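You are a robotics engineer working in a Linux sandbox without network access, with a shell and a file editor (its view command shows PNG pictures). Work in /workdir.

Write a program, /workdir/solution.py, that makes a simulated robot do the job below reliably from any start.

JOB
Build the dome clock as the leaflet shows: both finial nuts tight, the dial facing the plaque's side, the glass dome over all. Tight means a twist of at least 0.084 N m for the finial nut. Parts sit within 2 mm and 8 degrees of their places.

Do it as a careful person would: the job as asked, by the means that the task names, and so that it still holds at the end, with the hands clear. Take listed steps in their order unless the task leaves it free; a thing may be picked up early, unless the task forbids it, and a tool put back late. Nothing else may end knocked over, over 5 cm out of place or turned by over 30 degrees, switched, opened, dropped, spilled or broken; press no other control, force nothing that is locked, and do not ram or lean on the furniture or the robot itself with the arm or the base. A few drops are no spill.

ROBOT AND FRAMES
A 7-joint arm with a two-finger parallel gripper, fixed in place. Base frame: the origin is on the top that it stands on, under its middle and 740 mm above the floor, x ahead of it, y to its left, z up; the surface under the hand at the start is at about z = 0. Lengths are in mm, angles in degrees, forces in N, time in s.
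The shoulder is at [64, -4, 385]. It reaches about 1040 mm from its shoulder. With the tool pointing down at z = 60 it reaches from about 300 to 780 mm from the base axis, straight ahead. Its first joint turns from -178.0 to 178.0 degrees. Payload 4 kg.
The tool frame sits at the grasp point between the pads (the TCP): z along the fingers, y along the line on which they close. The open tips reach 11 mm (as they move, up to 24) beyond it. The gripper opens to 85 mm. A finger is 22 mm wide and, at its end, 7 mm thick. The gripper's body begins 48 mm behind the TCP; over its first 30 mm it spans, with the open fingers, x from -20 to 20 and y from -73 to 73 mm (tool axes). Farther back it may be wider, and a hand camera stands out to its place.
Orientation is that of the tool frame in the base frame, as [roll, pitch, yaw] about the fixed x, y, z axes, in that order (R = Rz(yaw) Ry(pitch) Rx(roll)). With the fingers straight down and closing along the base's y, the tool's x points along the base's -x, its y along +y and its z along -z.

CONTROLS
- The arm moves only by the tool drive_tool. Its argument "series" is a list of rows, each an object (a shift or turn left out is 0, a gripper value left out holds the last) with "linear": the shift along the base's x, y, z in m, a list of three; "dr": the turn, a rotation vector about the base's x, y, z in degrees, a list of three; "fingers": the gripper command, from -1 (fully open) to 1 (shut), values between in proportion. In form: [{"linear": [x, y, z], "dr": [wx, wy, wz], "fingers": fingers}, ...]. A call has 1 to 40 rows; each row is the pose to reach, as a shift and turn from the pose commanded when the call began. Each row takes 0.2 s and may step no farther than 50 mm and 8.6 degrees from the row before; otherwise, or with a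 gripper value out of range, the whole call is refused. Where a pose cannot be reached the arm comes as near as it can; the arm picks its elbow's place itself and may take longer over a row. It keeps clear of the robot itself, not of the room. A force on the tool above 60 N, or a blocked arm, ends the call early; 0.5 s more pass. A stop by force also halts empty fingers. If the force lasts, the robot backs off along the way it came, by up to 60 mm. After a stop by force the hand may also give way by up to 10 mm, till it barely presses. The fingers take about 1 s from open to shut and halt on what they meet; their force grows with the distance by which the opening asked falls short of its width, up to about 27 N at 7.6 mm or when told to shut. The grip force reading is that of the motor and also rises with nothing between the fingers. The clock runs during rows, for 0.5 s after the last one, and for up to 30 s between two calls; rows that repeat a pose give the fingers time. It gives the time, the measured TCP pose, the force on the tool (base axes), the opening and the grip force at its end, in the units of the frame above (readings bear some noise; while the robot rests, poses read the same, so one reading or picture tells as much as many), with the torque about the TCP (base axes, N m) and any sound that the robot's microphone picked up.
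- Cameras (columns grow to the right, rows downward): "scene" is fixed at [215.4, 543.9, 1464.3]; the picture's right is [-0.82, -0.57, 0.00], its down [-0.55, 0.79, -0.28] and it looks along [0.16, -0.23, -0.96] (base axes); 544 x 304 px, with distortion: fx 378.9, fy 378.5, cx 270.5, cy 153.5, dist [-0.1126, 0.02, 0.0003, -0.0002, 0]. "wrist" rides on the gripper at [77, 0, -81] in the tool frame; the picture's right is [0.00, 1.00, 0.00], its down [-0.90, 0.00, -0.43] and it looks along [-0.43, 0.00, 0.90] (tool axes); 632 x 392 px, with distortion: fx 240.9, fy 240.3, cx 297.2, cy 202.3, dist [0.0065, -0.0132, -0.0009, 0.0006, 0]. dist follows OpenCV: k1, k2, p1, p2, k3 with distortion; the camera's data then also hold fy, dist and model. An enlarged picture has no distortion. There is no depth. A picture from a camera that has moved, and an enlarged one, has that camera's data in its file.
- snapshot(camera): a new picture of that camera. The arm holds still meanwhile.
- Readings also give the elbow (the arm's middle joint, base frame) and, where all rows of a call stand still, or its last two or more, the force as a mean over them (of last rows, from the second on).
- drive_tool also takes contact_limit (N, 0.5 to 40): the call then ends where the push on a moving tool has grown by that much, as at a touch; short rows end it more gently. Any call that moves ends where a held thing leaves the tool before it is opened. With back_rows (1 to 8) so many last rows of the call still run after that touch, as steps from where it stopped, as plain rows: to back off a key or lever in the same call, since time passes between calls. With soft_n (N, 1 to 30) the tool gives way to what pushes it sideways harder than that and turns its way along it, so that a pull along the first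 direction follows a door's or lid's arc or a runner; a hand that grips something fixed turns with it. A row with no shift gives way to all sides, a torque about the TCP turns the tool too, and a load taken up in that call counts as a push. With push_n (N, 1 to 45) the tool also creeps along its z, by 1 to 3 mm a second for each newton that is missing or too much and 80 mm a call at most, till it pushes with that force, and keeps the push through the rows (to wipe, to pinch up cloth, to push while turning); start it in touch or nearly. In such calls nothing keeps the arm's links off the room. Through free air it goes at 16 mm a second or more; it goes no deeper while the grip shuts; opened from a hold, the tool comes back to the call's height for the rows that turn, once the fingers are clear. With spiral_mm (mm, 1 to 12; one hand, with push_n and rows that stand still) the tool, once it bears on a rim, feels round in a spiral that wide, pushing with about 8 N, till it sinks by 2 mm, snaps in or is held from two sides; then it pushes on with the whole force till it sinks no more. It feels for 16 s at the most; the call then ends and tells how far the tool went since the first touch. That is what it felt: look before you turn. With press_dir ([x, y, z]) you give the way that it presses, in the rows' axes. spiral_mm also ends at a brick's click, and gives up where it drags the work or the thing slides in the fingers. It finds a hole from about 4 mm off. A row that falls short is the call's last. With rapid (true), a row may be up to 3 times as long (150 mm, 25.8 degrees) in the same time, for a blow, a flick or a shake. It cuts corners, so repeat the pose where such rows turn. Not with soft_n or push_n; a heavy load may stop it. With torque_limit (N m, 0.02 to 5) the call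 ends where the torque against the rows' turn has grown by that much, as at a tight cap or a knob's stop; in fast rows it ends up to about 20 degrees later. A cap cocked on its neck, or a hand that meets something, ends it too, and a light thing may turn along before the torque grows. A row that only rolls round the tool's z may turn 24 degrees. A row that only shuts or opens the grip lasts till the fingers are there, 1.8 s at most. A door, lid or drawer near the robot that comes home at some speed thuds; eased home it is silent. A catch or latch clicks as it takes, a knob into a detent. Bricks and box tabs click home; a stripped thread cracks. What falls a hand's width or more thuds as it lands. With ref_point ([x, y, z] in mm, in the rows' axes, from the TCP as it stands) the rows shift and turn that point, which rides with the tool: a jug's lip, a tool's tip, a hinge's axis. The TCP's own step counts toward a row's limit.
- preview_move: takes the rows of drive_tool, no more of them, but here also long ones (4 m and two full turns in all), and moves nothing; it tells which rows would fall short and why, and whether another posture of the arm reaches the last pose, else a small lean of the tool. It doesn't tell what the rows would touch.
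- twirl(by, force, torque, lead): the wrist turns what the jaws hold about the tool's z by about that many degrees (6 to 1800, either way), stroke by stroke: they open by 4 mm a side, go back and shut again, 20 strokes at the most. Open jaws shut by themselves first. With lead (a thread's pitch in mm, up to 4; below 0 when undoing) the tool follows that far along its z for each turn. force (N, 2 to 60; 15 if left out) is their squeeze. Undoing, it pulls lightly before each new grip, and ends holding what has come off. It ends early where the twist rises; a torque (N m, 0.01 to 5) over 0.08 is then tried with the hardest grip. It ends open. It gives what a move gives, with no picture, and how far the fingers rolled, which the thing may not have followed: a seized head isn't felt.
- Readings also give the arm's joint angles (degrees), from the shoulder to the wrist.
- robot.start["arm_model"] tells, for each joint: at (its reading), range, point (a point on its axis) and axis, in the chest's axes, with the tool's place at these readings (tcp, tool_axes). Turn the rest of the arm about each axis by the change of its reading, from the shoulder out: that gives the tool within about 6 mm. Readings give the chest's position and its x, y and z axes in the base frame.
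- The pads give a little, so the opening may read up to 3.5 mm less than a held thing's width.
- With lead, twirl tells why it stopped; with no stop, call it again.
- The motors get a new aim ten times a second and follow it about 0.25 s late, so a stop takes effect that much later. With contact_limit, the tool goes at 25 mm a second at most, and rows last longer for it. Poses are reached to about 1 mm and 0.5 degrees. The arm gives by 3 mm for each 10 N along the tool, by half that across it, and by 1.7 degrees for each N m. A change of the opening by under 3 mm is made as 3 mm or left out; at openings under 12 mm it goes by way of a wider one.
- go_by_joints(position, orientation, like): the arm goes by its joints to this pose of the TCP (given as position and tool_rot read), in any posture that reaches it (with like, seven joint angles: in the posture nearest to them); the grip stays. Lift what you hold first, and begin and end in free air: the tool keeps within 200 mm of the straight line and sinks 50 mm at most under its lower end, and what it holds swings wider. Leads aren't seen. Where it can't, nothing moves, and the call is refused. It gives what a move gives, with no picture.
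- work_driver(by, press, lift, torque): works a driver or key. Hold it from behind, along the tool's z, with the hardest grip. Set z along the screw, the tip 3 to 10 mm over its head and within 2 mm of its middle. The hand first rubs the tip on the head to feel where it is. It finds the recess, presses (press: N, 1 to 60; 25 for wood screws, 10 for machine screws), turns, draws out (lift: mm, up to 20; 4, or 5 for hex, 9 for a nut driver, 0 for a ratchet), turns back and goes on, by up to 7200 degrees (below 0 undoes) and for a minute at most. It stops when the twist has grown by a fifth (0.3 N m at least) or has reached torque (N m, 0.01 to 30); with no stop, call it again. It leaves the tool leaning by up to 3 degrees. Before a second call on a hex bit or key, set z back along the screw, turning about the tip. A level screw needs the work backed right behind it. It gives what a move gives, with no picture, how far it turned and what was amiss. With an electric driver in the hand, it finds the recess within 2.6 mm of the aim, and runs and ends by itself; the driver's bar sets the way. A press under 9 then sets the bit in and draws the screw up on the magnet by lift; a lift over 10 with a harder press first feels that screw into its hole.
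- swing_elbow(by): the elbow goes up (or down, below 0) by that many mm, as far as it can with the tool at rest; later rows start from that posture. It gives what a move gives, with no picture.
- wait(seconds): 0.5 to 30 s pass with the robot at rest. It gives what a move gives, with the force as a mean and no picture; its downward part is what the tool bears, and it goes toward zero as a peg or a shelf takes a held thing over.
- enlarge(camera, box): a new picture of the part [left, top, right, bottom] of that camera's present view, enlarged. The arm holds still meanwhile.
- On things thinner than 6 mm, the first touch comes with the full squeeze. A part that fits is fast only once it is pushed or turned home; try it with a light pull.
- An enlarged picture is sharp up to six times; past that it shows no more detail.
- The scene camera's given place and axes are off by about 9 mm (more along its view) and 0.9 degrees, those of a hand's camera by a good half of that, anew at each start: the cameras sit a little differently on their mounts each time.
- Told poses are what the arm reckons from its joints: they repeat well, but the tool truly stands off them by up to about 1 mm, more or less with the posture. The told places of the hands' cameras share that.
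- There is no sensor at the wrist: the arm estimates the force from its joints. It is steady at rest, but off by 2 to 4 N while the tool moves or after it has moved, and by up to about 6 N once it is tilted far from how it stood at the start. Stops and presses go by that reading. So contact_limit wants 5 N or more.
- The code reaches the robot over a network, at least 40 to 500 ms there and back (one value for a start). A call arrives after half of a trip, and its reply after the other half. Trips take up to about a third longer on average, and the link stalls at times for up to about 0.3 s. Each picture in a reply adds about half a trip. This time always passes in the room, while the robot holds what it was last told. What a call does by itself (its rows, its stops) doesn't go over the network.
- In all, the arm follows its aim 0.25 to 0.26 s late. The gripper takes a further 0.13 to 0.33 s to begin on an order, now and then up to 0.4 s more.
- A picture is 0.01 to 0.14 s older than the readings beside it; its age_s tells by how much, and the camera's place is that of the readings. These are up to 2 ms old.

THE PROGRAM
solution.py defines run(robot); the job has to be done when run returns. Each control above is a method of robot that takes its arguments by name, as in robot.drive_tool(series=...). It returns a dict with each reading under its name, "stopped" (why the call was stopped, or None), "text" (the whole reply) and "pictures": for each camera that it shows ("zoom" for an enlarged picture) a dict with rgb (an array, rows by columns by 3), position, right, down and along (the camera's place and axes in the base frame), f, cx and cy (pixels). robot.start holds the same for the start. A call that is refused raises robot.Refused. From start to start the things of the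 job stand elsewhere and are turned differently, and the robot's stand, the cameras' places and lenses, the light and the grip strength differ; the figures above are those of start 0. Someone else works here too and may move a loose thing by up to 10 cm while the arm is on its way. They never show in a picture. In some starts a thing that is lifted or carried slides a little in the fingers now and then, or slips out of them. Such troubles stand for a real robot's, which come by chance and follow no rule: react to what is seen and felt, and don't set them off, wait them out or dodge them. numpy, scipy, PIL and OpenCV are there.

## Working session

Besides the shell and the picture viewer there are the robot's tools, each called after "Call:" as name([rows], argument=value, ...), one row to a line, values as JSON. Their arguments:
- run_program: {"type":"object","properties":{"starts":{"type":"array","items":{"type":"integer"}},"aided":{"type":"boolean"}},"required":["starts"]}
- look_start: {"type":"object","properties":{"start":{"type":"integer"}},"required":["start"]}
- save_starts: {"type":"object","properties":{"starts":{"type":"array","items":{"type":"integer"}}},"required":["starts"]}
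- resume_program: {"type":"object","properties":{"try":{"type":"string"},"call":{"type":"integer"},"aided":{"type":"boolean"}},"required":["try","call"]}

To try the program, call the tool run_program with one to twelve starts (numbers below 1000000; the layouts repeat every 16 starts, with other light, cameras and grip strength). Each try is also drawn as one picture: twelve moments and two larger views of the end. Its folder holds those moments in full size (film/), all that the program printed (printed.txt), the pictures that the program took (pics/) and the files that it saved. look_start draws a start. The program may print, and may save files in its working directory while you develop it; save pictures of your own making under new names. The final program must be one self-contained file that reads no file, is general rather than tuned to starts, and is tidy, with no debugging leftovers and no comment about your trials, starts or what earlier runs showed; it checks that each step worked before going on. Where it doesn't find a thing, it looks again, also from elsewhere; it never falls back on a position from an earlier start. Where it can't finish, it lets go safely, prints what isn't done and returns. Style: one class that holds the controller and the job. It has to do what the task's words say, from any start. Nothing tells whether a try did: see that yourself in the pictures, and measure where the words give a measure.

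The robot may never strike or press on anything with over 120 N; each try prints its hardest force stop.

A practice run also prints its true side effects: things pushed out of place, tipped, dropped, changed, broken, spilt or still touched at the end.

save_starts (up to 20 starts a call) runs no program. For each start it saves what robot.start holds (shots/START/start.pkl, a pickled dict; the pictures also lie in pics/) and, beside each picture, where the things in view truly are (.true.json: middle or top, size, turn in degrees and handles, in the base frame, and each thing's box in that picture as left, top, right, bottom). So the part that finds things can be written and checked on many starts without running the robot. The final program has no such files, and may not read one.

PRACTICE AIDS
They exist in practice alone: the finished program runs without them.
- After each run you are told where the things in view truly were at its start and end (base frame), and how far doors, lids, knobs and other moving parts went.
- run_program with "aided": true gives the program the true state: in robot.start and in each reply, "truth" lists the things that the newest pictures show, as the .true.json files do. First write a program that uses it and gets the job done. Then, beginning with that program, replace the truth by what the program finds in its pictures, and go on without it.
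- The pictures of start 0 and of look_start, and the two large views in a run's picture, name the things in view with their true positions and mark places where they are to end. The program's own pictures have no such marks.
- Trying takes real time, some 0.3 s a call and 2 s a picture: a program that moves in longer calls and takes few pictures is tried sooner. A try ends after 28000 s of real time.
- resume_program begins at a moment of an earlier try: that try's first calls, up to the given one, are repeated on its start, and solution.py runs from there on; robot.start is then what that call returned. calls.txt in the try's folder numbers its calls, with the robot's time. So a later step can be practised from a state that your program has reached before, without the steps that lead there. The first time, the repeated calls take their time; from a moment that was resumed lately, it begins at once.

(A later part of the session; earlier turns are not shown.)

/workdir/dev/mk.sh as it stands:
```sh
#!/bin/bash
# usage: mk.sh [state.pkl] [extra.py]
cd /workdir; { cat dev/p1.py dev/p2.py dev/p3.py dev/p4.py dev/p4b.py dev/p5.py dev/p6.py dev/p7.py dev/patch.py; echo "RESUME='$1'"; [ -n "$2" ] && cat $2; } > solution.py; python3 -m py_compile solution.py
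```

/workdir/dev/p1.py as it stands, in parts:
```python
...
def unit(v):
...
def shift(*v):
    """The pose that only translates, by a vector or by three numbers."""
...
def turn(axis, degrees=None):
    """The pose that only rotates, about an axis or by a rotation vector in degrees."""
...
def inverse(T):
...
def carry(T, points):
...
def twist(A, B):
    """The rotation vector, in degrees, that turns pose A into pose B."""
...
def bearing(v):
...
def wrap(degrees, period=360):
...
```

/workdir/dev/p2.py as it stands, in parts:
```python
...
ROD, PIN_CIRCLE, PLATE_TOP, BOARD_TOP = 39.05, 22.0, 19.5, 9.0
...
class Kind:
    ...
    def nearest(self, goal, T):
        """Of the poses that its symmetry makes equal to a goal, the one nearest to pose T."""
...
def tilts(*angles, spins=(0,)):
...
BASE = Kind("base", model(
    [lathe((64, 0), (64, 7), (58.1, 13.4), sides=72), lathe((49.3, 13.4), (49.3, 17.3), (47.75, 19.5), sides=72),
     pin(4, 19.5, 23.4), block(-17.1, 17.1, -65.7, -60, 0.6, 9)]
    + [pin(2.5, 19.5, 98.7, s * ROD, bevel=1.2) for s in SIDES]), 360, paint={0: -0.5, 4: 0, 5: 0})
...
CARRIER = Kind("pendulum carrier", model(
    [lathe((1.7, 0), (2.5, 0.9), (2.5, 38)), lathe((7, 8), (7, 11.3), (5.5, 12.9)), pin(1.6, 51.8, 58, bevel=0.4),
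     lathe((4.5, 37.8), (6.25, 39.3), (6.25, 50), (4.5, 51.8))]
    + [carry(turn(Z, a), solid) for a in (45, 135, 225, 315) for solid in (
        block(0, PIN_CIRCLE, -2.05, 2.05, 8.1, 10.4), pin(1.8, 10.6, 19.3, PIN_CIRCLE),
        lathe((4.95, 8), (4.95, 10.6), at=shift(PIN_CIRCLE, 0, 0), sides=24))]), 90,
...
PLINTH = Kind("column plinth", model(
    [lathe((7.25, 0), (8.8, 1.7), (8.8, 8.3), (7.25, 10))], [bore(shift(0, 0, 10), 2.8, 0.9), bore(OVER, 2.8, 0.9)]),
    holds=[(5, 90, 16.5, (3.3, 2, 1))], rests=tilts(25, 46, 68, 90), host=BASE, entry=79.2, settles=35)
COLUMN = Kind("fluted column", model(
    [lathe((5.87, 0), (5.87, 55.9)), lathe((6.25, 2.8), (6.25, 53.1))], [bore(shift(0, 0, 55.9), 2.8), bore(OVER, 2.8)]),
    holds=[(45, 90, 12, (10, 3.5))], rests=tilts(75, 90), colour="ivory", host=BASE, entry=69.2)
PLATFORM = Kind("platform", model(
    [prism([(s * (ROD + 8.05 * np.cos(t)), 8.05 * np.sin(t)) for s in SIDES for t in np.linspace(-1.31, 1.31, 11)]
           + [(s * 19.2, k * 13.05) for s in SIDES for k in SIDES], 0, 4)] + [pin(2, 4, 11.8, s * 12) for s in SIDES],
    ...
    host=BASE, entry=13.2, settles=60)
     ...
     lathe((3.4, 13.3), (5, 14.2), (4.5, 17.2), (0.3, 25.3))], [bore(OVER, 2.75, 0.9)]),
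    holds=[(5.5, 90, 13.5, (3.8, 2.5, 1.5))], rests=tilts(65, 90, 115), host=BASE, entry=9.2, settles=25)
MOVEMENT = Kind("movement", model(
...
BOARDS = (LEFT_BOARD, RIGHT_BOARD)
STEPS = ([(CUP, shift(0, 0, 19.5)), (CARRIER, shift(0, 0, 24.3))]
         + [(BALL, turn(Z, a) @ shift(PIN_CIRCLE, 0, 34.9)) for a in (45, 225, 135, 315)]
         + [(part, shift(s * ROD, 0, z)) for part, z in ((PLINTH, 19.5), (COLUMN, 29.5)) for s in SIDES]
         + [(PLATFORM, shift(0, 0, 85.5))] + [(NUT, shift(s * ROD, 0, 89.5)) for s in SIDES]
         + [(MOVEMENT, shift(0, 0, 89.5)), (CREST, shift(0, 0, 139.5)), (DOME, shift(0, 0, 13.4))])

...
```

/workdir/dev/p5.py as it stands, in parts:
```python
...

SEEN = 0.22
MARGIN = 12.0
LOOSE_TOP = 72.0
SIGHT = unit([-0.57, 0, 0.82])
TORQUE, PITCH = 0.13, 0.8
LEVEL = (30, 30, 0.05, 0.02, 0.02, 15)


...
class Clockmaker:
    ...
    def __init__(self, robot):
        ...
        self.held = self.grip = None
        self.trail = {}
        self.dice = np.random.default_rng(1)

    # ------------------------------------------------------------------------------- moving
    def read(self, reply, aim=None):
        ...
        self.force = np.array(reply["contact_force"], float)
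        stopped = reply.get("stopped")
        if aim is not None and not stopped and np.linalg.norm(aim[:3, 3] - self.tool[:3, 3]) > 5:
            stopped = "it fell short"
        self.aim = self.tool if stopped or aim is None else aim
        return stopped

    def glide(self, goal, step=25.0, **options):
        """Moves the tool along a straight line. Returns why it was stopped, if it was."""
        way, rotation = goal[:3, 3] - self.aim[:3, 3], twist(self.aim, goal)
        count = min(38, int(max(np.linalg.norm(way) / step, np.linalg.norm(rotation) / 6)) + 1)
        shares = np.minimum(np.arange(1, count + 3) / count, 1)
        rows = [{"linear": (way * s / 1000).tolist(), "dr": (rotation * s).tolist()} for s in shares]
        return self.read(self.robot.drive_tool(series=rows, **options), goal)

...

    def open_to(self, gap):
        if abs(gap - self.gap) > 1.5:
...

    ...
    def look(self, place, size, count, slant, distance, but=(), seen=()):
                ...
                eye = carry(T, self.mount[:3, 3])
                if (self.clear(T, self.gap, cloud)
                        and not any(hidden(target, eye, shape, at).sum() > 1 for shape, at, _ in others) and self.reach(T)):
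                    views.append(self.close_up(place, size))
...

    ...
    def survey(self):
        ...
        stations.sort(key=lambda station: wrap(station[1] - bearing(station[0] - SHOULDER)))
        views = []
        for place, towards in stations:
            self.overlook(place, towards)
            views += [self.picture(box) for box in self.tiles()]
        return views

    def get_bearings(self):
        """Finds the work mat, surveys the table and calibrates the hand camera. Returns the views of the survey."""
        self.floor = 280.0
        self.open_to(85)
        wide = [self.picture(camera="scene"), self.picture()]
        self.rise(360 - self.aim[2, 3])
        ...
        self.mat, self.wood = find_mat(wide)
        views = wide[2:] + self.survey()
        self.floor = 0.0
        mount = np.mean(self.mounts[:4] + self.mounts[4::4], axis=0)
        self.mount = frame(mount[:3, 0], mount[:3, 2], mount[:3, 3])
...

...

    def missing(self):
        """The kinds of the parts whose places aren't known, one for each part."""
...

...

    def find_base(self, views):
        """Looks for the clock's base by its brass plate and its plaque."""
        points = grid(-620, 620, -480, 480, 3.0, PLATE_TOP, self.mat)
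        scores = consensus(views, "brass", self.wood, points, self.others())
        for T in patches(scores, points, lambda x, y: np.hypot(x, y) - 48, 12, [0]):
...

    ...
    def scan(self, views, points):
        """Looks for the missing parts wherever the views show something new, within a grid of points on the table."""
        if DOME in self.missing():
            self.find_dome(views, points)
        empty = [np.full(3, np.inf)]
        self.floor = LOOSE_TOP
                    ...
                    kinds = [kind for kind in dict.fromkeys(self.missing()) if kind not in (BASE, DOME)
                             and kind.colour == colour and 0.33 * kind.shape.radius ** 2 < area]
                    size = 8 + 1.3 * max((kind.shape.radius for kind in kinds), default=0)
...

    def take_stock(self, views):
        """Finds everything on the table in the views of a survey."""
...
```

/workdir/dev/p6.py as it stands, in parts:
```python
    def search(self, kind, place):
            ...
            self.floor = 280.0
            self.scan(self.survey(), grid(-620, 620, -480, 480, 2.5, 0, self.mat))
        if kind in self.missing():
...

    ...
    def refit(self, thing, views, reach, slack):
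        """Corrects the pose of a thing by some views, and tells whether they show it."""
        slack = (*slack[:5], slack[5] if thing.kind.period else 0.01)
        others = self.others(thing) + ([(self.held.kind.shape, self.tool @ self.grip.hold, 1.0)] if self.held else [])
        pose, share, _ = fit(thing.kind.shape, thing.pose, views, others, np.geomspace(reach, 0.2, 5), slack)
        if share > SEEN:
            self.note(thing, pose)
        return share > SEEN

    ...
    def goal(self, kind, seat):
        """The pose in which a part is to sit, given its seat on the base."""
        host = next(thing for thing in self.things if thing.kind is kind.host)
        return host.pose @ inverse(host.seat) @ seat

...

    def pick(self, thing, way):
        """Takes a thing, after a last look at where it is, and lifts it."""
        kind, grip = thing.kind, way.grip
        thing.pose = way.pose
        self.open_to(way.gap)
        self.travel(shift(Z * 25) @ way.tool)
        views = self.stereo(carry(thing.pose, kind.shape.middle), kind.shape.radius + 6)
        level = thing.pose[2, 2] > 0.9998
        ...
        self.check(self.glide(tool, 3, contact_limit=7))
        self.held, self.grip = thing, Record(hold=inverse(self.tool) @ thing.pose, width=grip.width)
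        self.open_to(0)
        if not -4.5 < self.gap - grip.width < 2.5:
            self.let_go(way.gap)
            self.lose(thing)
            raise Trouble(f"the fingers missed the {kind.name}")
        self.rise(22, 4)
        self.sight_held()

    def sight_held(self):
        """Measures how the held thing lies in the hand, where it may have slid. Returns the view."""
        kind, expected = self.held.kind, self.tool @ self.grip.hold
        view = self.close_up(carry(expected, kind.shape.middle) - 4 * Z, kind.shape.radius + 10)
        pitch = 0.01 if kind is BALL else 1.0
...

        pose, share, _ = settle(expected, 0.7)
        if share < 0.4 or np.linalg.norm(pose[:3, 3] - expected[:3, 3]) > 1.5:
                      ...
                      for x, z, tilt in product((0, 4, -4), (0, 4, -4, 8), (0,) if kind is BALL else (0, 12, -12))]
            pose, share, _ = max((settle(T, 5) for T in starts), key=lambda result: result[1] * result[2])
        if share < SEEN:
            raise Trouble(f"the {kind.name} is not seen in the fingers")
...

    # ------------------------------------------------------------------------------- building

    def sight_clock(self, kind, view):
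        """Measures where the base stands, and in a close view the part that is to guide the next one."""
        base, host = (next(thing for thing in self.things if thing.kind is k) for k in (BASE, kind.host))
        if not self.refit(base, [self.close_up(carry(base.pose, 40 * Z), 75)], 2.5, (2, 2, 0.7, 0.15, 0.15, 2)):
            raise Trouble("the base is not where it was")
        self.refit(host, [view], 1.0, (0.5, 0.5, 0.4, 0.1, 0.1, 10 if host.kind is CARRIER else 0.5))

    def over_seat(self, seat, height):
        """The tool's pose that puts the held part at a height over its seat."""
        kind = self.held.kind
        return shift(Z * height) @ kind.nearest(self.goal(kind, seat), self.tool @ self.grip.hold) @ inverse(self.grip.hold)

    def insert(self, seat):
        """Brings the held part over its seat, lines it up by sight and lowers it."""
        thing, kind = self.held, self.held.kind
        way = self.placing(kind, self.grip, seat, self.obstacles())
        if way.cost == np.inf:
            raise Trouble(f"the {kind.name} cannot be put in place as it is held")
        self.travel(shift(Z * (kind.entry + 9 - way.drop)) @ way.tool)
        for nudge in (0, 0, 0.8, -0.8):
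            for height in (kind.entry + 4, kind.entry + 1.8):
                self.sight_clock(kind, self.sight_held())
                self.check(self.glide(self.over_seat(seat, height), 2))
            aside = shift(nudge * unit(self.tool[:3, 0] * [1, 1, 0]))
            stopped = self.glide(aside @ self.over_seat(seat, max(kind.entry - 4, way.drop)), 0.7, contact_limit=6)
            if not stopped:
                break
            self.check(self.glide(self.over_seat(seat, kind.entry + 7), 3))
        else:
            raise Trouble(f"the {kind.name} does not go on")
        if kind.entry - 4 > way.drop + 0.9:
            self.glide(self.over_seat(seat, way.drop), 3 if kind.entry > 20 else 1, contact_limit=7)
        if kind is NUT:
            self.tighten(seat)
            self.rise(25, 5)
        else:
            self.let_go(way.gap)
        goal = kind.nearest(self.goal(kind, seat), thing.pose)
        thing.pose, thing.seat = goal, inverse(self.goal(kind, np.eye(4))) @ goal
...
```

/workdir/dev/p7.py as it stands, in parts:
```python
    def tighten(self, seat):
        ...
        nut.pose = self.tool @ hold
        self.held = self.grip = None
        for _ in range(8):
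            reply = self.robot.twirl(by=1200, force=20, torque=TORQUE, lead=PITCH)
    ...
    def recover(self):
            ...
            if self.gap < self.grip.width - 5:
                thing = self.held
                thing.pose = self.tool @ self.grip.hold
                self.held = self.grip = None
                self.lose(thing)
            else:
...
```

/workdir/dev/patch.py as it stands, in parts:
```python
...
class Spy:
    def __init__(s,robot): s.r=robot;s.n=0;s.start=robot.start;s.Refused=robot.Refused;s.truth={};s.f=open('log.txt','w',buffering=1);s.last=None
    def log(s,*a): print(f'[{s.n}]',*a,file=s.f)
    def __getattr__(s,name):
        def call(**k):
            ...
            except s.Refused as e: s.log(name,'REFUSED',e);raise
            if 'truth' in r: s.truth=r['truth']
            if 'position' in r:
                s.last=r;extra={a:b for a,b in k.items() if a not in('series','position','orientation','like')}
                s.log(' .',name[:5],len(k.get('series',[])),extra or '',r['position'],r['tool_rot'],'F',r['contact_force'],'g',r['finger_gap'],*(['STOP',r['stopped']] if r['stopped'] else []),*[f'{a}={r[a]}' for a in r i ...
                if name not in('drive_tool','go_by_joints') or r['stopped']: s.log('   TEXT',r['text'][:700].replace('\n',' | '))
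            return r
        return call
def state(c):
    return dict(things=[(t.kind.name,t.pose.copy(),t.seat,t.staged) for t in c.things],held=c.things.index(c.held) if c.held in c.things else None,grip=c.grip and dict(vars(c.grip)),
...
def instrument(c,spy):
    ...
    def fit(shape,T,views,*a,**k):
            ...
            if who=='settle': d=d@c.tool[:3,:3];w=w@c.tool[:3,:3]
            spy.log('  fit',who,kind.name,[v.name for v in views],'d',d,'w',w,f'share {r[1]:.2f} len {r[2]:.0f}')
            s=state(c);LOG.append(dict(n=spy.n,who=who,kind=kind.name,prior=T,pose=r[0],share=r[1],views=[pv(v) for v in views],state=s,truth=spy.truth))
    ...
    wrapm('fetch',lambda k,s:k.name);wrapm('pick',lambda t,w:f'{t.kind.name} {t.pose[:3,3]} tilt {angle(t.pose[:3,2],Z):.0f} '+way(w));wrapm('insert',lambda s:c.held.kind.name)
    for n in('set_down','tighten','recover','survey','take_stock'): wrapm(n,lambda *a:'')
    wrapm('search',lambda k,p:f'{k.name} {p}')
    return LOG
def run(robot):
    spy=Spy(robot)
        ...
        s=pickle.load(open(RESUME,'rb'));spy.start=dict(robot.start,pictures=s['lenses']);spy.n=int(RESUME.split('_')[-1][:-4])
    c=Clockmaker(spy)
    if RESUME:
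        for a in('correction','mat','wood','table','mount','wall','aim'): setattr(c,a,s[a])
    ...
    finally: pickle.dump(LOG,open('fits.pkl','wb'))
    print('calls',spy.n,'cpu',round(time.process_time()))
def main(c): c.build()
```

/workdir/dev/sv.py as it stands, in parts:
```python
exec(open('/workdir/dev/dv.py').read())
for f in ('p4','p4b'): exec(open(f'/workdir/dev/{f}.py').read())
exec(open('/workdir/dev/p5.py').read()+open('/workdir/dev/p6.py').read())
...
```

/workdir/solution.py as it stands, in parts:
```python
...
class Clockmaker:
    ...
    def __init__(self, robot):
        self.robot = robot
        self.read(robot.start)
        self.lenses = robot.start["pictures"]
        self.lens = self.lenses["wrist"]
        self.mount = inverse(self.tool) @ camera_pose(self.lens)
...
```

```bash
cd /workdir && cp -r dev dev_backup2 && python3 - <<'E'
def sub(f,a,b,n=1):
    s=open(f).read();assert s.count(a)>=1,(f,a);open(f,'w').write(s.replace(a,b) if n==0 else s.replace(a,b,n))
f='dev/p5.py'
sub(f,'''        stopped = reply.get("stopped")
        if aim is not None and not stopped and np.linalg.norm(aim[:3, 3] - self.tool[:3, 3]) > 5:
            stopped = "it fell short"
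        self.aim = self.tool if stopped or aim is None else aim
        return stopped
''','''        stopped = reply.get("stopped")
        if aim is not None and not stopped and np.linalg.norm(aim[:3, 3] - self.tool[:3, 3]) > 5:
            stopped = "it fell short"
        self.aim = self.tool if stopped or aim is None else aim
        thing = self.held
        if thing and (stopped or self.gap > EMPTY):
            thing.pose = self.tool @ self.grip.hold
        if thing and self.gap <= EMPTY:
            self.held = self.grip = None
            self.lose(thing)
            raise Trouble(f"the {thing.kind.name} slipped out of the fingers")
        return stopped
''')
sub(f,"SEEN = 0.22\n","SEEN = 0.22\nEMPTY = 1.0\n")
sub(f,'''        self.trail = {}
''','''        self.trail = {}
        self.faults = []
''')
sub(f,'''    def open_to(self, gap):''','''    def withdraw(self):
        """Rises until the fingers can open and shut freely."""
        cloud = self.obstacles()
        for height in range(0, 240, 15):
            if all(self.clear(shift(Z * height) @ self.aim, gap, cloud, grip=self.grip) for gap in (10, 50, 85)):
                break
        if height:
            self.glide(shift(Z * height) @ self.aim)

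    def open_to(self, gap):''')
sub(f,"if (self.clear(T, self.gap, cloud)\n","if (self.clear(T, self.gap, cloud, grip=self.grip)\n")
sub(f,'''    def missing(self):''','''    def the(self, kind):
        """The one thing of a kind."""
        for thing in self.things:
            if thing.kind is kind:
                return thing
        raise Trouble(f"the {kind.name} has not been found")

    def clock(self):
        """The base and the parts that are seated on it."""
        return [thing for thing in self.things if thing.seat is not None]

    def missing(self):''')
sub(f,'''    def find_base(self, views):
        """Looks for the clock's base by its brass plate and its plaque."""
        points = grid(-620, 620, -480, 480, 3.0, PLATE_TOP, self.mat)
''','''    def find_base(self, views, points):
        """Looks for the clock's base by its brass plate and its plaque."""
        points = points + Z * PLATE_TOP
''')
sub(f,'''        if DOME in self.missing():
            self.find_dome(views, points)
''','''        if BASE in self.missing():
            self.find_base(views, points)
        if DOME in self.missing():
            self.find_dome(views, points)
''')
sub(f,'''and kind.colour == colour and 0.33 * kind.shape.radius ** 2 < area]''','''and kind.colour == colour and (kind is COLUMN or 0.33 * kind.shape.radius ** 2 < area)]''')
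s=open(f).read();s=s[:s.index('    def take_stock')]+'''    def take_stock(self):
        """Finds everything on the table, with further surveys if something is missing."""
        views, points = self.get_bearings(), grid(-620, 620, -480, 480, 2.5, 0, self.mat)
        self.find_leaflet(views)
        self.find_base(views, points)
        self.find_boards(views)
        self.scan(views, points)
        for _ in range(2):
            if self.missing():
                self.scan(self.survey(), points)
''';open(f,'w').write(s)
sub(f,'''        views = []
        for place, towards in stations:
            self.overlook(place, towards)
            views += [self.picture(box) for box in self.tiles()]
        return views''','''        views, aside = [], self.dice.uniform(-25, 25, 3) * [1, 1, 0]
        self.floor = 280.0
        for place, towards in stations:
            self.overlook(place + aside, towards)
            views += [self.picture(box) for box in self.tiles()]
        self.floor = 0.0
        return views''')
sub(f,'''        views = wide[2:] + self.survey()
        self.floor = 0.0
''','''        views = wide[2:] + self.survey()
''')
f='dev/p6.py'
sub(f,'''        self.open_to(85)
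        if place is not None:''','''        self.withdraw()
        self.open_to(85)
        if place is not None:''')
sub(f,'''            self.floor = 280.0
            self.scan(self.survey()''','''            self.scan(self.survey()''')
sub(f,'''        pose, share, _ = fit(thing.kind.shape, thing.pose, views, others, np.geomspace(reach, 0.2, 5), slack)
        if share > SEEN:
            self.note(thing, pose)
        return share > SEEN''','''        pose, share, length = fit(thing.kind.shape, thing.pose, views, others, np.geomspace(reach, 0.2, 5), slack)
        seen = share > SEEN and length > 10
        if seen:
            self.note(thing, pose)
        return seen''')
sub(f,"host = next(thing for thing in self.things if thing.kind is kind.host)","host = self.the(kind.host)")
sub(f,'''    def pick(self, thing, way):
        """Takes a thing, after a last look at where it is, and lifts it."""''','''    def grasp(self, thing, way):
        """Closes the fingers on a thing, after a last look at where it is."""''')
sub(f,'''        thing.pose = way.pose
        self.open_to(way.gap)
''','''        thing.pose = way.pose
        self.withdraw()
        self.open_to(way.gap)
''')
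sub(f,'''        self.held, self.grip = thing, Record(hold=inverse(self.tool) @ thing.pose, width=grip.width)
        self.open_to(0)
        if not -4.5 < self.gap - grip.width < 2.5:
            self.let_go(way.gap)
            self.lose(thing)
            raise Trouble(f"the fingers missed the {kind.name}")
        self.rise(22, 4)
        self.sight_held()
''','''        self.open_to(0)
        if not max(grip.width - 4.5, EMPTY) < self.gap < grip.width + 2.5:
            self.open_to(way.gap)
            self.lose(thing)
            raise Trouble(f"the fingers missed the {kind.name}")
        self.held, self.grip = thing, Record(hold=inverse(self.tool) @ thing.pose, width=grip.width)

    def pick(self, thing, way):
        self.grasp(thing, way)
        self.rise(22, 4)
        self.sight_held()
''')
sub(f,'''        pose, share, _ = settle(expected, 0.7)''','''        pose, share, length = settle(expected, 0.7)''')
sub(f,'''            pose, share, _ = max((settle(T, 5) for T in starts), key=lambda result: result[1] * result[2])
        if share < SEEN:''','''            pose, share, length = max((settle(T, 5) for T in starts), key=lambda result: result[1] * result[2])
        if share < SEEN or length < 10:''')
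sub(f,'''        thing = self.held
        thing.pose = self.tool @ self.grip.hold
        self.held = self.grip = None
        self.open_to(gap)''','''        self.held = self.grip = None
        self.open_to(gap)''')
s=open(f).read();s=s[:s.index('    # ------------------------------------------------------------------------------- building')];open(f,'w').write(s)
open('dev/p7.py','w').write('''    # ------------------------------------------------------------------------------- building

    def sight_clock(self, kind, view):
        """Measures where the base stands, and in a close view the part that is to guide the next one."""
        base, host = self.the(BASE), self.the(kind.host)
        if not self.refit(base, [self.close_up(carry(base.pose, 40 * Z), 75)], 2.5, (2, 2, 0.7, 0.15, 0.15, 2)):
            raise Trouble("the base is not where it was")
        self.refit(host, [view], 1.0, (0.5, 0.5, 0.4, 0.1, 0.1, 10 if host.kind is CARRIER else 0.5))

    def over_seat(self, seat, height):
        """The tool's pose that puts the held part at a height over its seat."""
        kind = self.held.kind
        return shift(Z * height) @ kind.nearest(self.goal(kind, seat), self.tool @ self.grip.hold) @ inverse(self.grip.hold)

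    def engage(self, seat, above, below):
        """Lines the held part up by sight just above some height over its seat, and lowers it gently to another."""
        for nudge in (0, 0, 0.8, -0.8):
            for height in (above + 4, above + 1.8):
                self.sight_clock(self.held.kind, self.sight_held())
                self.check(self.glide(self.over_seat(seat, height), 2))
            aside = shift(nudge * unit(self.tool[:3, 0] * [1, 1, 0]))
            if not self.glide(aside @ self.over_seat(seat, below), 0.7, contact_limit=6):
                return
            self.check(self.glide(self.over_seat(seat, above + 7), 3))
        raise Trouble(f"the {self.held.kind.name} does not go on")

    def insert(self, seat):
        """Puts the held part on its seat."""
        thing, kind = self.held, self.held.kind
        way = self.placing(kind, self.grip, seat, self.obstacles())
        if way.cost == np.inf:
            raise Trouble(f"the {kind.name} cannot be put in place as it is held")
        self.travel(shift(Z * (kind.entry + 9 - way.drop)) @ way.tool)
        self.engage(seat, kind.entry, max(kind.entry - 4, way.drop))
        if kind is DOME:
            self.check(self.glide(self.over_seat(seat, DOME_ENTRY + 9), 4, contact_limit=7))
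            self.engage(seat, DOME_ENTRY, DOME_ENTRY - 4)
        if kind is NUT:
            self.tighten(seat)
        elif kind.entry - 4 > way.drop + 0.9:
            self.glide(self.over_seat(seat, way.drop), 3 if kind.entry > 20 else 1, contact_limit=7)
        self.let_go(self.gap if kind is NUT else way.gap)
        if not self.seated(thing, seat):
            raise Trouble(f"the {kind.name} is not on its seat")

    def seated(self, thing, seat):
        """Looks whether a part is on its seat, from several sides if there is doubt, and notes where it is."""
        kind = thing.kind
        goal = kind.nearest(self.goal(kind, seat), thing.pose)
        middle, size = carry(goal, kind.shape.middle), kind.shape.radius + 10
        views = [self.close_up(middle, size)]
        for reach, slack in ((1.5, (0.5, 0.5, 3, 2, 2, 5)), (4, (3, 3, 8, 10, 10, 10))):
            thing.pose = goal
            seen = self.refit(thing, views, reach, slack)
            off = np.linalg.norm(carry(thing.pose, kind.shape.middle) - middle)
            if seen and off < 1.8 and np.linalg.norm(twist(goal, thing.pose)) < 6:
                thing.seat = inverse(self.goal(kind, np.eye(4))) @ goal
                return True
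            if len(views) == 1:
                views += self.look(middle, size, 3, 55, 140 + size, but=[thing], seen=views)
        if not seen:
            self.lose(thing)
        return False

    def tighten(self, seat):
        """Screws the held nut down until it no longer yields to the tightening torque."""
        nut, hold = self.held, self.grip.hold
        self.held = self.grip = None
        for _ in range(10):
            reply = self.robot.twirl(by=1200, force=20, torque=TORQUE, lead=PITCH)
            stopped, rolled, goal = self.read(reply), reply["fingers rolled"], self.goal(NUT, seat)
            nut.pose = shift(Z * max(nut.pose[2, 3] - goal[2, 3] - PITCH * rolled / 360, 0)) @ goal
            if self.gap <= EMPTY or not self.refit(nut, [self.close_up(carry(nut.pose, 8 * Z), 22)], 4, (0.3, 0.3, 5, 1, 1, 0)):
                self.lose(nut)
                raise Trouble("the finial nut is not on its rod")
            if "torque asked" in (stopped or "") and rolled < 20:
                return
            self.glide(shift(Z) @ NUT.nearest(nut.pose, self.tool @ hold) @ inverse(hold), 2, contact_limit=7)
        self.faults.append("a finial nut is not tight")

    def square_carrier(self):
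        """Turns the carrier back to its place, since it turns freely as the balls go on."""
        base, carrier = self.the(BASE), self.the(CARRIER)
        for _ in range(4):
            views = self.look(carry(base.pose, 35 * Z), 70, 2, 20, 230, but=self.clock())
            if not (self.refit(base, views, 2.5, (2, 2, 0.7, 0.15, 0.15, 2))
                    and self.refit(carrier, views, 2.5, (0.5, 0.5, 0.5, 0.5, 0.5, 15))):
                raise Trouble("the pendulum carrier is not seen in its cup")
            if abs(wrap(bearing((inverse(base.pose) @ carrier.pose)[:3, 0]), 90)) < 1.5:
                return
            way = self.choose_grip(carrier, lambda grip: abs(grip.pitch), lambda grip, cloud: 0)
            if way.cost == np.inf:
                raise Trouble("the hand cannot get at the pendulum carrier")
            self.grasp(carrier, way)
            axis, before = shift(carrier.pose[:3, 3]), carrier.pose
            error = wrap(bearing((inverse(base.pose) @ carrier.pose)[:3, 0]), 90)
            self.check(self.glide(axis @ turn(Z, -error) @ inverse(axis) @ self.aim))
            after, carrier.pose = carrier.pose, before
            self.note(carrier, after)
            self.let_go(way.gap)

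    def recover(self):
        """Gets the hand clear and empty after a mishap."""
        self.floor = 0.0
        self.withdraw()
        if self.held:
            self.set_down()

    def build(self):
        """Takes the steps of the leaflet in turn, each until it has worked."""
        if len(self.things) == 1:
            self.take_stock()
        failures = 0
        while len(self.clock()) <= len(STEPS) and failures < 6:
            kind, seat = STEPS[len(self.clock()) - 1]
            try:
                if failures:
                    self.recover()
                if not self.held:
                    if kind in (PLINTH, PLATFORM) and STEPS[len(self.clock()) - 2][0] is not kind:
                        self.square_carrier()
                    self.fetch(kind, seat)
                self.insert(seat)
                failures = 0
            except Trouble as trouble:
                print(f"Trying again: {trouble}.")
                failures += 1
        self.recover()
        self.glide(shift(Z * 60) @ self.aim)
        self.faults += [f"the {kind.name} is not in place" for kind, _ in STEPS[len(self.clock()) - 1:]]
        print("Not done: " + "; ".join(self.faults) + "." if self.faults else "The clock is built.")
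''')
sub('dev/p5.py',"TORQUE, PITCH = 0.13, 0.8\n","TORQUE, PITCH = 0.13, 0.8\nDOME_ENTRY = 6.1\n")
sub('dev/p2.py',"rests=tilts(65, 90, 115), host=BASE, entry=9.2","rests=tilts(65, 90, 115), host=PLATFORM, entry=9.2")
sub('dev/p2.py',"(CARRIER, shift(0, 0, 24.3))","(CARRIER, shift(0, 0, 24.7))")
sub('dev/p2.py',"shift(PIN_CIRCLE, 0, 34.9)","shift(PIN_CIRCLE, 0, 35.3)")
sub('dev/p2.py',"(DOME, shift(0, 0, 13.4))","(DOME, shift(0, 0, 13.7))")
f='dev/patch.py'
sub(f,"            if 'truth' in r: s.truth=r['truth']\n","""            if 'truth' in r:
                s.truth=r['truth']
                for t in s.truth:
                    old=s.known.setdefault(t['name'],[]);p=np.array(t['centre'],float)
                    if not any(np.linalg.norm(p-o)<10 for o in old) and not(s.c.held and np.linalg.norm(p-s.c.held.pose[:3,3])<330 and s.c.held.kind.name.split()[-1] in t['name']):
                        if s.n>60: s.log('  NEWPOS',t['name'],p,'tilt',t['tilt'],'nearest old',min([int(np.linalg.norm(p-o)) for o in old],default=-1),'tool',s.c.tool[:3,3].round())
                        old.append(p)
""")
sub(f,"s.last=None\n","s.last=None;s.known={}\n")
sub(f,"    c=Clockmaker(spy)\n","    c=spy.c=Clockmaker(spy)\n")
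sub(f,"for n in('set_down','tighten','recover','survey','take_stock')","for n in('set_down','tighten','recover','survey','take_stock','square_carrier')")
sub(f,"    return LOG\n","""    m0=c.seated
    def seated(t,seat):
        r=m0(t,seat);g=t.kind.nearest(c.goal(t.kind,seat),t.pose);spy.log('  SEATED',t.kind.name,r,carry(t.pose,t.kind.shape.middle)-carry(g,t.kind.shape.middle),twist(g,t.pose));return r
    c.seated=seated
    return LOG
""")
sub(f,"""            spy.log('  fit',who,kind.name""","""            if who=='settle' and sys._getframe(2).f_code.co_name!='sight_held': return r
            spy.log('  fit',who,kind.name""")
sub(f,"    print('calls'","""    for t in spy.truth: spy.log('END',t['name'],t['centre'],t['yaw'],t['tilt'])
    print('calls'""")
E
sed -i 's/slack = (\*slack\[:5\], slack\[5\] if thing.kind.period else 0.01)/slack = (*slack[:5], slack[5] if thing.kind.period else 0.01)/' dev/p6.py; bash dev/mk.sh; grep -n "take_stock\|find_base" dev/p*.py | head
```

```text
dev/p5.py:343:    def find_base(self, views, points):
dev/p5.py:381:            self.find_base(views, points)
dev/p5.py:396:    def take_stock(self):
dev/p5.py:400:        self.find_base(views, points)
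dev/p7.py:112:            self.take_stock()
dev/patch.py:72:    for n in('set_down','tighten','recover','survey','take_stock','square_carrier'): wrapm(n,lambda *a:'')
dev/patch_stock.py:21:        c.take_stock(c.survey())
```

```bash
cd /workdir && cat > dev/ed.py <<'E'
def sub(f,a,b,n=1):
    f=f if '/' in f else f'/workdir/dev/{f}.py'
    s=open(f).read();assert s.count(a)>=1,(f,a);open(f,'w').write(s.replace(a,b) if n==0 else s.replace(a,b,n))
E
python3 - <<'E'
exec(open('/workdir/dev/ed.py').read())
sub('p7','''        if not self.seated(thing, seat):
            raise Trouble(f"the {kind.name} is not on its seat")
''','''        if not self.seated(thing, seat):
            if kind is not NUT or thing not in self.things:
                raise Trouble(f"the {kind.name} is not on its seat")
            thing.seat = seat
            self.faults.append("a finial nut is stuck above its seat")
''')
E
bash dev/mk.sh
```

```text
(no output)
```

Call:
run_program(starts=[49,50,53,57], aided=true)

```text
start 49: the program crashed; ended at 0 s after 0 calls; force stops 0; side effects: none; picture: runs/022_start49/film.png
truly, at the start (base frame, mm): dome clock base middle [339.0, 341.0, 50.0], turned 123.0 degrees; guard cup middle [468.0, 553.0, 7.0], turned -38.0 degrees; pendulum carrier middle [703.0, 446.0, 29.0], turned 104.0 degrees; pendulum ball middle [742.0, 409.0, 8.0], turned -85.0 degrees; pendulum ball middle [621.0, 322.0, 17.0], turned -40.0 degrees; pendulum ball middle [489.0, 156.0, 8.0], turned 143.0 degrees; pendulum ball middle [551.0, 238.0, 8.0], turned 32.0 degrees; column plinth middle [513.0, 200.0, 5.0], turned -85.0 degrees; fluted column middle [671.0, 342.0, 37.0], turned -136.0 degrees; column plinth middle [460.0, 289.0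, 5.0], turned 43.0 degrees; fluted column middle [617.0, 289.0, 37.0], turned -136.0 degrees; clock platform middle [268.0, 146.0, 25.0], turned -135.0 degrees; dome clock movement middle [430.0, 52.0, 30.0], turned 134.0 degrees; dial crest middle [279.0, 72.0, 27.0], turned -135.0 degrees; glass dome middle [241.0, -60.0, 89.0], turned -136.0 degrees; finial nut middle [442.0, 166.0, 7.0], turned 138.0 degrees
truly, at the end (base frame, mm): dome clock base middle [339.0, 341.0, 50.0], turned 123.0 degrees; guard cup middle [468.0, 553.0, 7.0], turned -38.0 degrees; pendulum carrier middle [703.0, 446.0, 29.0], turned 104.0 degrees; pendulum ball middle [742.0, 409.0, 8.0], turned -85.0 degrees; pendulum ball middle [621.0, 322.0, 17.0], turned -40.0 degrees; pendulum ball middle [489.0, 156.0, 8.0], turned 143.0 degrees; pendulum ball middle [551.0, 238.0, 8.0], turned 32.0 degrees; column plinth middle [513.0, 200.0, 5.0], turned -85.0 degrees; fluted column middle [671.0, 342.0, 37.0], turned -136.0 degrees; column plinth middle [460.0, 289.0, 5.0], turned 43.0 degrees; fluted column middle [617.0, 289.0, 37.0], turned -136.0 degrees; clock platform middle [268.0, 146.0, 25.0], turned -135.0 degrees; dome clock movement middle [430.0, 52.0, 30.0], turned 134.0 degrees; dial crest middle [279.0, 72.0, 27.0], turned -135.0 degrees; glass dome middle [241.0, -60.0, 89.0], turned -136.0 degrees; finial nut middle [442.0, 166.0, 7.0], turned 138.0 degrees
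Traceback (most recent call last):
  File "solution.py", line 1702, in run
    c=spy.c=Clockmaker(spy)
            ~~~~~~~~~~^^^^^
  File "solution.py", line 868, in __init__
    self.read(robot.start)
    ~~~~~~~~~^^^^^^^^^^^^^
  File "solution.py", line 895, in read
    thing = self.held
            ^^^^^^^^^
AttributeError: 'Clockmaker' object has no attribute 'held'

start 50: the program crashed; ended at 0 s after 0 calls; force stops 0; side effects: none; picture: runs/022_start50/film.png
truly, at the start (base frame, mm): dome clock base middle [306.0, 370.0, 50.0], turned -166.0 degrees; guard cup middle [164.0, 508.0, 7.0], turned 140.0 degrees; pendulum carrier middle [122.0, 569.0, 29.0], turned -112.0 degrees; pendulum ball middle [447.0, 681.0, 17.0], turned -103.0 degrees; pendulum ball middle [126.0, 321.0, 8.0], turned -37.0 degrees; pendulum ball middle [398.0, 507.0, 17.0], turned 57.0 degrees; pendulum ball middle [161.0, 709.0, 8.0], turned -39.0 degrees; column plinth middle [195.0, 421.0, 5.0], turned 115.0 degrees; fluted column middle [424.0, 644.0, 37.0], turned -98.0 degrees; column plinth middle [443.0, 409.0, 5.0], turned 11.0 degrees; fluted column middle [413.0, 570.0, 37.0], turned -98.0 degrees; clock platform middle [284.0, 186.0, 25.0], turned -89.0 degrees; dome clock movement middle [427.0, 318.0, 27.0], turned 98.0 degrees; dial crest middle [344.0, 143.0, 27.0], turned -89.0 degrees; glass dome middle [327.0, -8.0, 89.0], turned 160.0 degrees; finial nut middle [152.0, 219.0, 7.0], turned -165.0 degrees
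truly, at the end (base frame, mm): dome clock base middle [306.0, 370.0, 50.0], turned -166.0 degrees; guard cup middle [164.0, 508.0, 7.0], turned 140.0 degrees; pendulum carrier middle [122.0, 569.0, 29.0], turned -112.0 degrees; pendulum ball middle [447.0, 681.0, 17.0], turned -103.0 degrees; pendulum ball middle [126.0, 321.0, 8.0], turned -37.0 degrees; pendulum ball middle [398.0, 507.0, 17.0], turned 57.0 degrees; pendulum ball middle [161.0, 709.0, 8.0], turned -39.0 degrees; column plinth middle [195.0, 421.0, 5.0], turned 115.0 degrees; fluted column middle [424.0, 644.0, 37.0], turned -98.0 degrees; column plinth middle [443.0, 409.0, 5.0], turned 11.0 degrees; fluted column middle [413.0, 570.0, 37.0], turned -98.0 degrees; clock platform middle [284.0, 186.0, 25.0], turned -89.0 degrees; dome clock movement middle [427.0, 318.0, 27.0], turned 98.0 degrees; dial crest middle [344.0, 143.0, 27.0], turned -89.0 degrees; glass dome middle [327.0, -8.0, 89.0], turned 160.0 degrees; finial nut middle [152.0, 219.0, 7.0], turned -165.0 degrees
Traceback (most recent call last):
  File "solution.py", line 1702, in run
    c=spy.c=Clockmaker(spy)
            ~~~~~~~~~~^^^^^
  File "solution.py", line 868, in __init__
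    self.read(robot.start)
    ~~~~~~~~~^^^^^^^^^^^^^
  File "solution.py", line 895, in read
    thing = self.held
            ^^^^^^^^^
AttributeError: 'Clockmaker' object has no attribute 'held'

start 53: the program crashed; ended at 0 s after 0 calls; force stops 0; side effects: none; picture: runs/022_start53/film.png
truly, at the start (base frame, mm): dome clock base middle [464.0, 123.0, 50.0], turned -133.0 degrees; guard cup middle [539.0, 199.0, 12.0], turned 6.0 degrees; pendulum carrier middle [678.0, 251.0, 38.0], turned -141.0 degrees; pendulum ball middle [754.0, 149.0, 8.0], turned -28.0 degrees; pendulum ball middle [308.0, 163.0, 8.0], turned -166.0 degrees; pendulum ball middle [602.0, 375.0, 17.0], turned -21.0 degrees; pendulum ball middle [608.0, 81.0, 8.0], turned 120.0 degrees; column plinth middle [436.0, 340.0, 5.0], turned 35.0 degrees; fluted column middle [743.0, 260.0, 37.0], turned -118.0 degrees; column plinth middle [535.0, 375.0, 5.0], turned 31.0 degrees; fluted column middle [708.0, 194.0, 37.0], turned -118.0 degrees; clock platform middle [350.0, -11.0, 25.0], turned -133.0 degrees; dome clock movement middle [354.0, 221.0, 27.0], turned -122.0 degrees; dial crest middle [364.0, -84.0, 27.0], turned -133.0 degrees; glass dome middle [288.0, -243.0, 89.0], turned 161.0 degrees; finial nut middle [450.0, -140.0, 7.0], turned -159.0 degrees
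truly, at the end (base frame, mm): dome clock base middle [464.0, 123.0, 50.0], turned -133.0 degrees; guard cup middle [539.0, 199.0, 12.0], turned 6.0 degrees; pendulum carrier middle [678.0, 251.0, 38.0], turned -141.0 degrees; pendulum ball middle [754.0, 149.0, 8.0], turned -28.0 degrees; pendulum ball middle [308.0, 163.0, 8.0], turned -166.0 degrees; pendulum ball middle [602.0, 375.0, 17.0], turned -21.0 degrees; pendulum ball middle [608.0, 81.0, 8.0], turned 120.0 degrees; column plinth middle [436.0, 340.0, 5.0], turned 35.0 degrees; fluted column middle [743.0, 260.0, 37.0], turned -118.0 degrees; column plinth middle [535.0, 375.0, 5.0], turned 31.0 degrees; fluted column middle [708.0, 194.0, 37.0], turned -118.0 degrees; clock platform middle [350.0, -11.0, 25.0], turned -133.0 degrees; dome clock movement middle [354.0, 221.0, 27.0], turned -122.0 degrees; dial crest middle [364.0, -84.0, 27.0], turned -133.0 degrees; glass dome middle [288.0, -243.0, 89.0], turned 161.0 degrees; finial nut middle [450.0, -140.0, 7.0], turned -159.0 degrees
Traceback (most recent call last):
  File "solution.py", line 1702, in run
    c=spy.c=Clockmaker(spy)
            ~~~~~~~~~~^^^^^
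  File "solution.py", line 868, in __init__
    self.read(robot.start)
    ~~~~~~~~~^^^^^^^^^^^^^
  File "solution.py", line 895, in read
    thing = self.held
            ^^^^^^^^^
AttributeError: 'Clockmaker' object has no attribute 'held'

start 57: the program crashed; ended at 0 s after 0 calls; force stops 0; side effects: none; picture: runs/022_start57/film.png
truly, at the start (base frame, mm): dome clock base middle [465.0, 194.0, 50.0], turned -137.0 degrees; guard cup middle [288.0, 357.0, 7.0], turned -43.0 degrees; pendulum carrier middle [642.0, 220.0, 27.0], turned -55.0 degrees; pendulum ball middle [524.0, 484.0, 8.0], turned -21.0 degrees; pendulum ball middle [351.0, 232.0, 8.0], turned -20.0 degrees; pendulum ball middle [605.0, 104.0, 8.0], turned 68.0 degrees; pendulum ball middle [483.0, 296.0, 8.0], turned -118.0 degrees; column plinth middle [577.0, 155.0, 5.0], turned -160.0 degrees; fluted column middle [730.0, 357.0, 37.0], turned -128.0 degrees; column plinth middle [734.0, 397.0, 14.0], turned 158.0 degrees; fluted column middle [684.0, 298.0, 37.0], turned -128.0 degrees; clock platform middle [333.0, 98.0, 25.0], turned -137.0 degrees; dome clock movement middle [442.0, -51.0, 15.0], turned 105.0 degrees; dial crest middle [342.0, 24.0, 27.0], turned -137.0 degrees; glass dome middle [251.0, -114.0, 89.0], turned 92.0 degrees; finial nut middle [367.0, 281.0, 7.0], turned 63.0 degrees
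truly, at the end (base frame, mm): dome clock base middle [465.0, 194.0, 50.0], turned -137.0 degrees; guard cup middle [288.0, 357.0, 7.0], turned -43.0 degrees; pendulum carrier middle [642.0, 220.0, 27.0], turned -55.0 degrees; pendulum ball middle [524.0, 484.0, 8.0], turned -21.0 degrees; pendulum ball middle [351.0, 232.0, 8.0], turned -20.0 degrees; pendulum ball middle [605.0, 104.0, 8.0], turned 68.0 degrees; pendulum ball middle [483.0, 296.0, 8.0], turned -118.0 degrees; column plinth middle [577.0, 155.0, 5.0], turned -160.0 degrees; fluted column middle [730.0, 357.0, 37.0], turned -128.0 degrees; column plinth middle [734.0, 397.0, 14.0], turned 158.0 degrees; fluted column middle [684.0, 298.0, 37.0], turned -128.0 degrees; clock platform middle [333.0, 98.0, 25.0], turned -137.0 degrees; dome clock movement middle [442.0, -51.0, 15.0], turned 105.0 degrees; dial crest middle [342.0, 24.0, 27.0], turned -137.0 degrees; glass dome middle [251.0, -114.0, 89.0], turned 92.0 degrees; finial nut middle [367.0, 281.0, 7.0], turned 63.0 degrees
Traceback (most recent call last):
  File "solution.py", line 1702, in run
    c=spy.c=Clockmaker(spy)
            ~~~~~~~~~~^^^^^
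  File "solution.py", line 868, in __init__
    self.read(robot.start)
    ~~~~~~~~~^^^^^^^^^^^^^
  File "solution.py", line 895, in read
    thing = self.held
            ^^^^^^^^^
AttributeError: 'Clockmaker' object has no attribute 'held'
```

```bash
cd /workdir && python3 - <<'E'
exec(open('/workdir/dev/ed.py').read())
sub('p5','''        self.robot = robot
        self.read(robot.start)
''','''        self.robot = robot
        self.held = self.grip = None
        self.read(robot.start)
''')
sub('p5','''        self.floor = 0.0
        self.held = self.grip = None
        self.trail''','''        self.floor = 0.0
        self.trail''')
E
cat > dev/smoke.py <<'E'
import ast,builtins,pickle,runpy,sys,types
src=open('/workdir/solution.py').read();G=runpy.run_path('/workdir/solution.py');tree=ast.parse(src)
r=types.SimpleNamespace(start=pickle.load(open('/workdir/shots/0/start.pkl','rb')));c=G['Clockmaker'](r)
import symtable
def walk(t):
    for s in t.get_symbols():
        if s.is_global() and s.is_referenced() and s.get_name() not in G and not hasattr(builtins,s.get_name()): print('undefined',s.get_name(),'in',t.get_name())
    for ch in t.get_children(): walk(ch)
walk(symtable.symtable(src,'s','exec'))
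cls=[n for n in tree.body if isinstance(n,ast.ClassDef) and n.name=='Clockmaker'][0]
at=[n for n in ast.walk(cls) if isinstance(n,ast.Attribute) and isinstance(n.value,ast.Name) and n.value.id=='self']
st={n.attr for n in at if isinstance(n.ctx,ast.Store)}
for a in {n.attr for n in at}-st:
    if not hasattr(c,a): print('no attribute',a)
E
echo 'OMP_NUM_THREADS=1 python3 dev/smoke.py' >> dev/mk.sh; bash dev/mk.sh
```

```text
undefined s in top
undefined a in top
undefined solid in top
undefined spin in top
undefined t in top
undefined k in top
undefined T in top
undefined side in top
undefined x in top
undefined z in top
undefined r in top
undefined y in top
undefined part in top
```

Call:
run_program(starts=[49], aided=true)

```text
start 49: the program ran to its end; ended at 1920 s after 952 calls; force stops 0; side effects: none; picture: runs/023_start49/film.png
truly, at the start (base frame, mm): dome clock base middle [339.0, 341.0, 50.0], turned 123.0 degrees; guard cup middle [468.0, 553.0, 7.0], turned -38.0 degrees; pendulum carrier middle [703.0, 446.0, 29.0], turned 104.0 degrees; pendulum ball middle [742.0, 409.0, 8.0], turned -85.0 degrees; pendulum ball middle [621.0, 322.0, 17.0], turned -40.0 degrees; pendulum ball middle [489.0, 156.0, 8.0], turned 143.0 degrees; pendulum ball middle [551.0, 238.0, 8.0], turned 32.0 degrees; column plinth middle [513.0, 200.0, 5.0], turned -85.0 degrees; fluted column middle [671.0, 342.0, 37.0], turned -136.0 degrees; column plinth middle [460.0, 289.0, 5.0], turned 43.0 degrees; fluted column middle [617.0, 289.0, 37.0], turned -136.0 degrees; clock platform middle [268.0, 146.0, 25.0], turned -135.0 degrees; dome clock movement middle [430.0, 52.0, 30.0], turned 134.0 degrees; dial crest middle [279.0, 72.0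, 27.0], turned -135.0 degrees; glass dome middle [241.0, -60.0, 89.0], turned -136.0 degrees; finial nut middle [442.0, 166.0, 7.0], turned 138.0 degrees
truly, at the end (base frame, mm): dome clock base middle [339.0, 341.0, 50.0], turned 123.0 degrees; pendulum ball middle [343.0, 362.0, 44.0], turned 50.0 degrees; pendulum ball middle [334.0, 319.0, 44.0], turned -36.0 degrees; pendulum ball middle [360.0, 336.0, 44.0], turned 119.0 degrees; pendulum ball middle [317.0, 346.0, 44.0], turned -139.0 degrees; clock platform middle [338.0, 340.0, 92.0], turned -57.0 degrees; dome clock movement middle [430.0, 52.0, 30.0], turned 134.0 degrees; glass dome middle [241.0, -60.0, 89.0], turned -136.0 degrees; finial nut middle [317.0, 373.0, 102.0], turned 19.0 degrees; movement parts board middle [289.0, 125.0, 11.0], turned -135.0 degrees; pendulum parts board middle [580.0, 371.0, 13.0], turned -136.0 degrees
Trying again: a move was stopped: stopped in row 8: the arm was blocked (arm near the robot's body); the commanded pose is now the measured one.
Trying again: the hand cannot get at the finial nut.
Trying again: the hand cannot get at the finial nut.
Trying again: the hand cannot get at the finial nut.
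Trying again: the hand cannot get at the finial nut.
Trying again: the hand cannot get at the finial nut.
Trying again: the hand cannot get at the finial nut.
Not done: the finial nut is not in place; the movement is not in place; the crest is not in place; the glass dome is not in place.
calls 952 cpu 202
```

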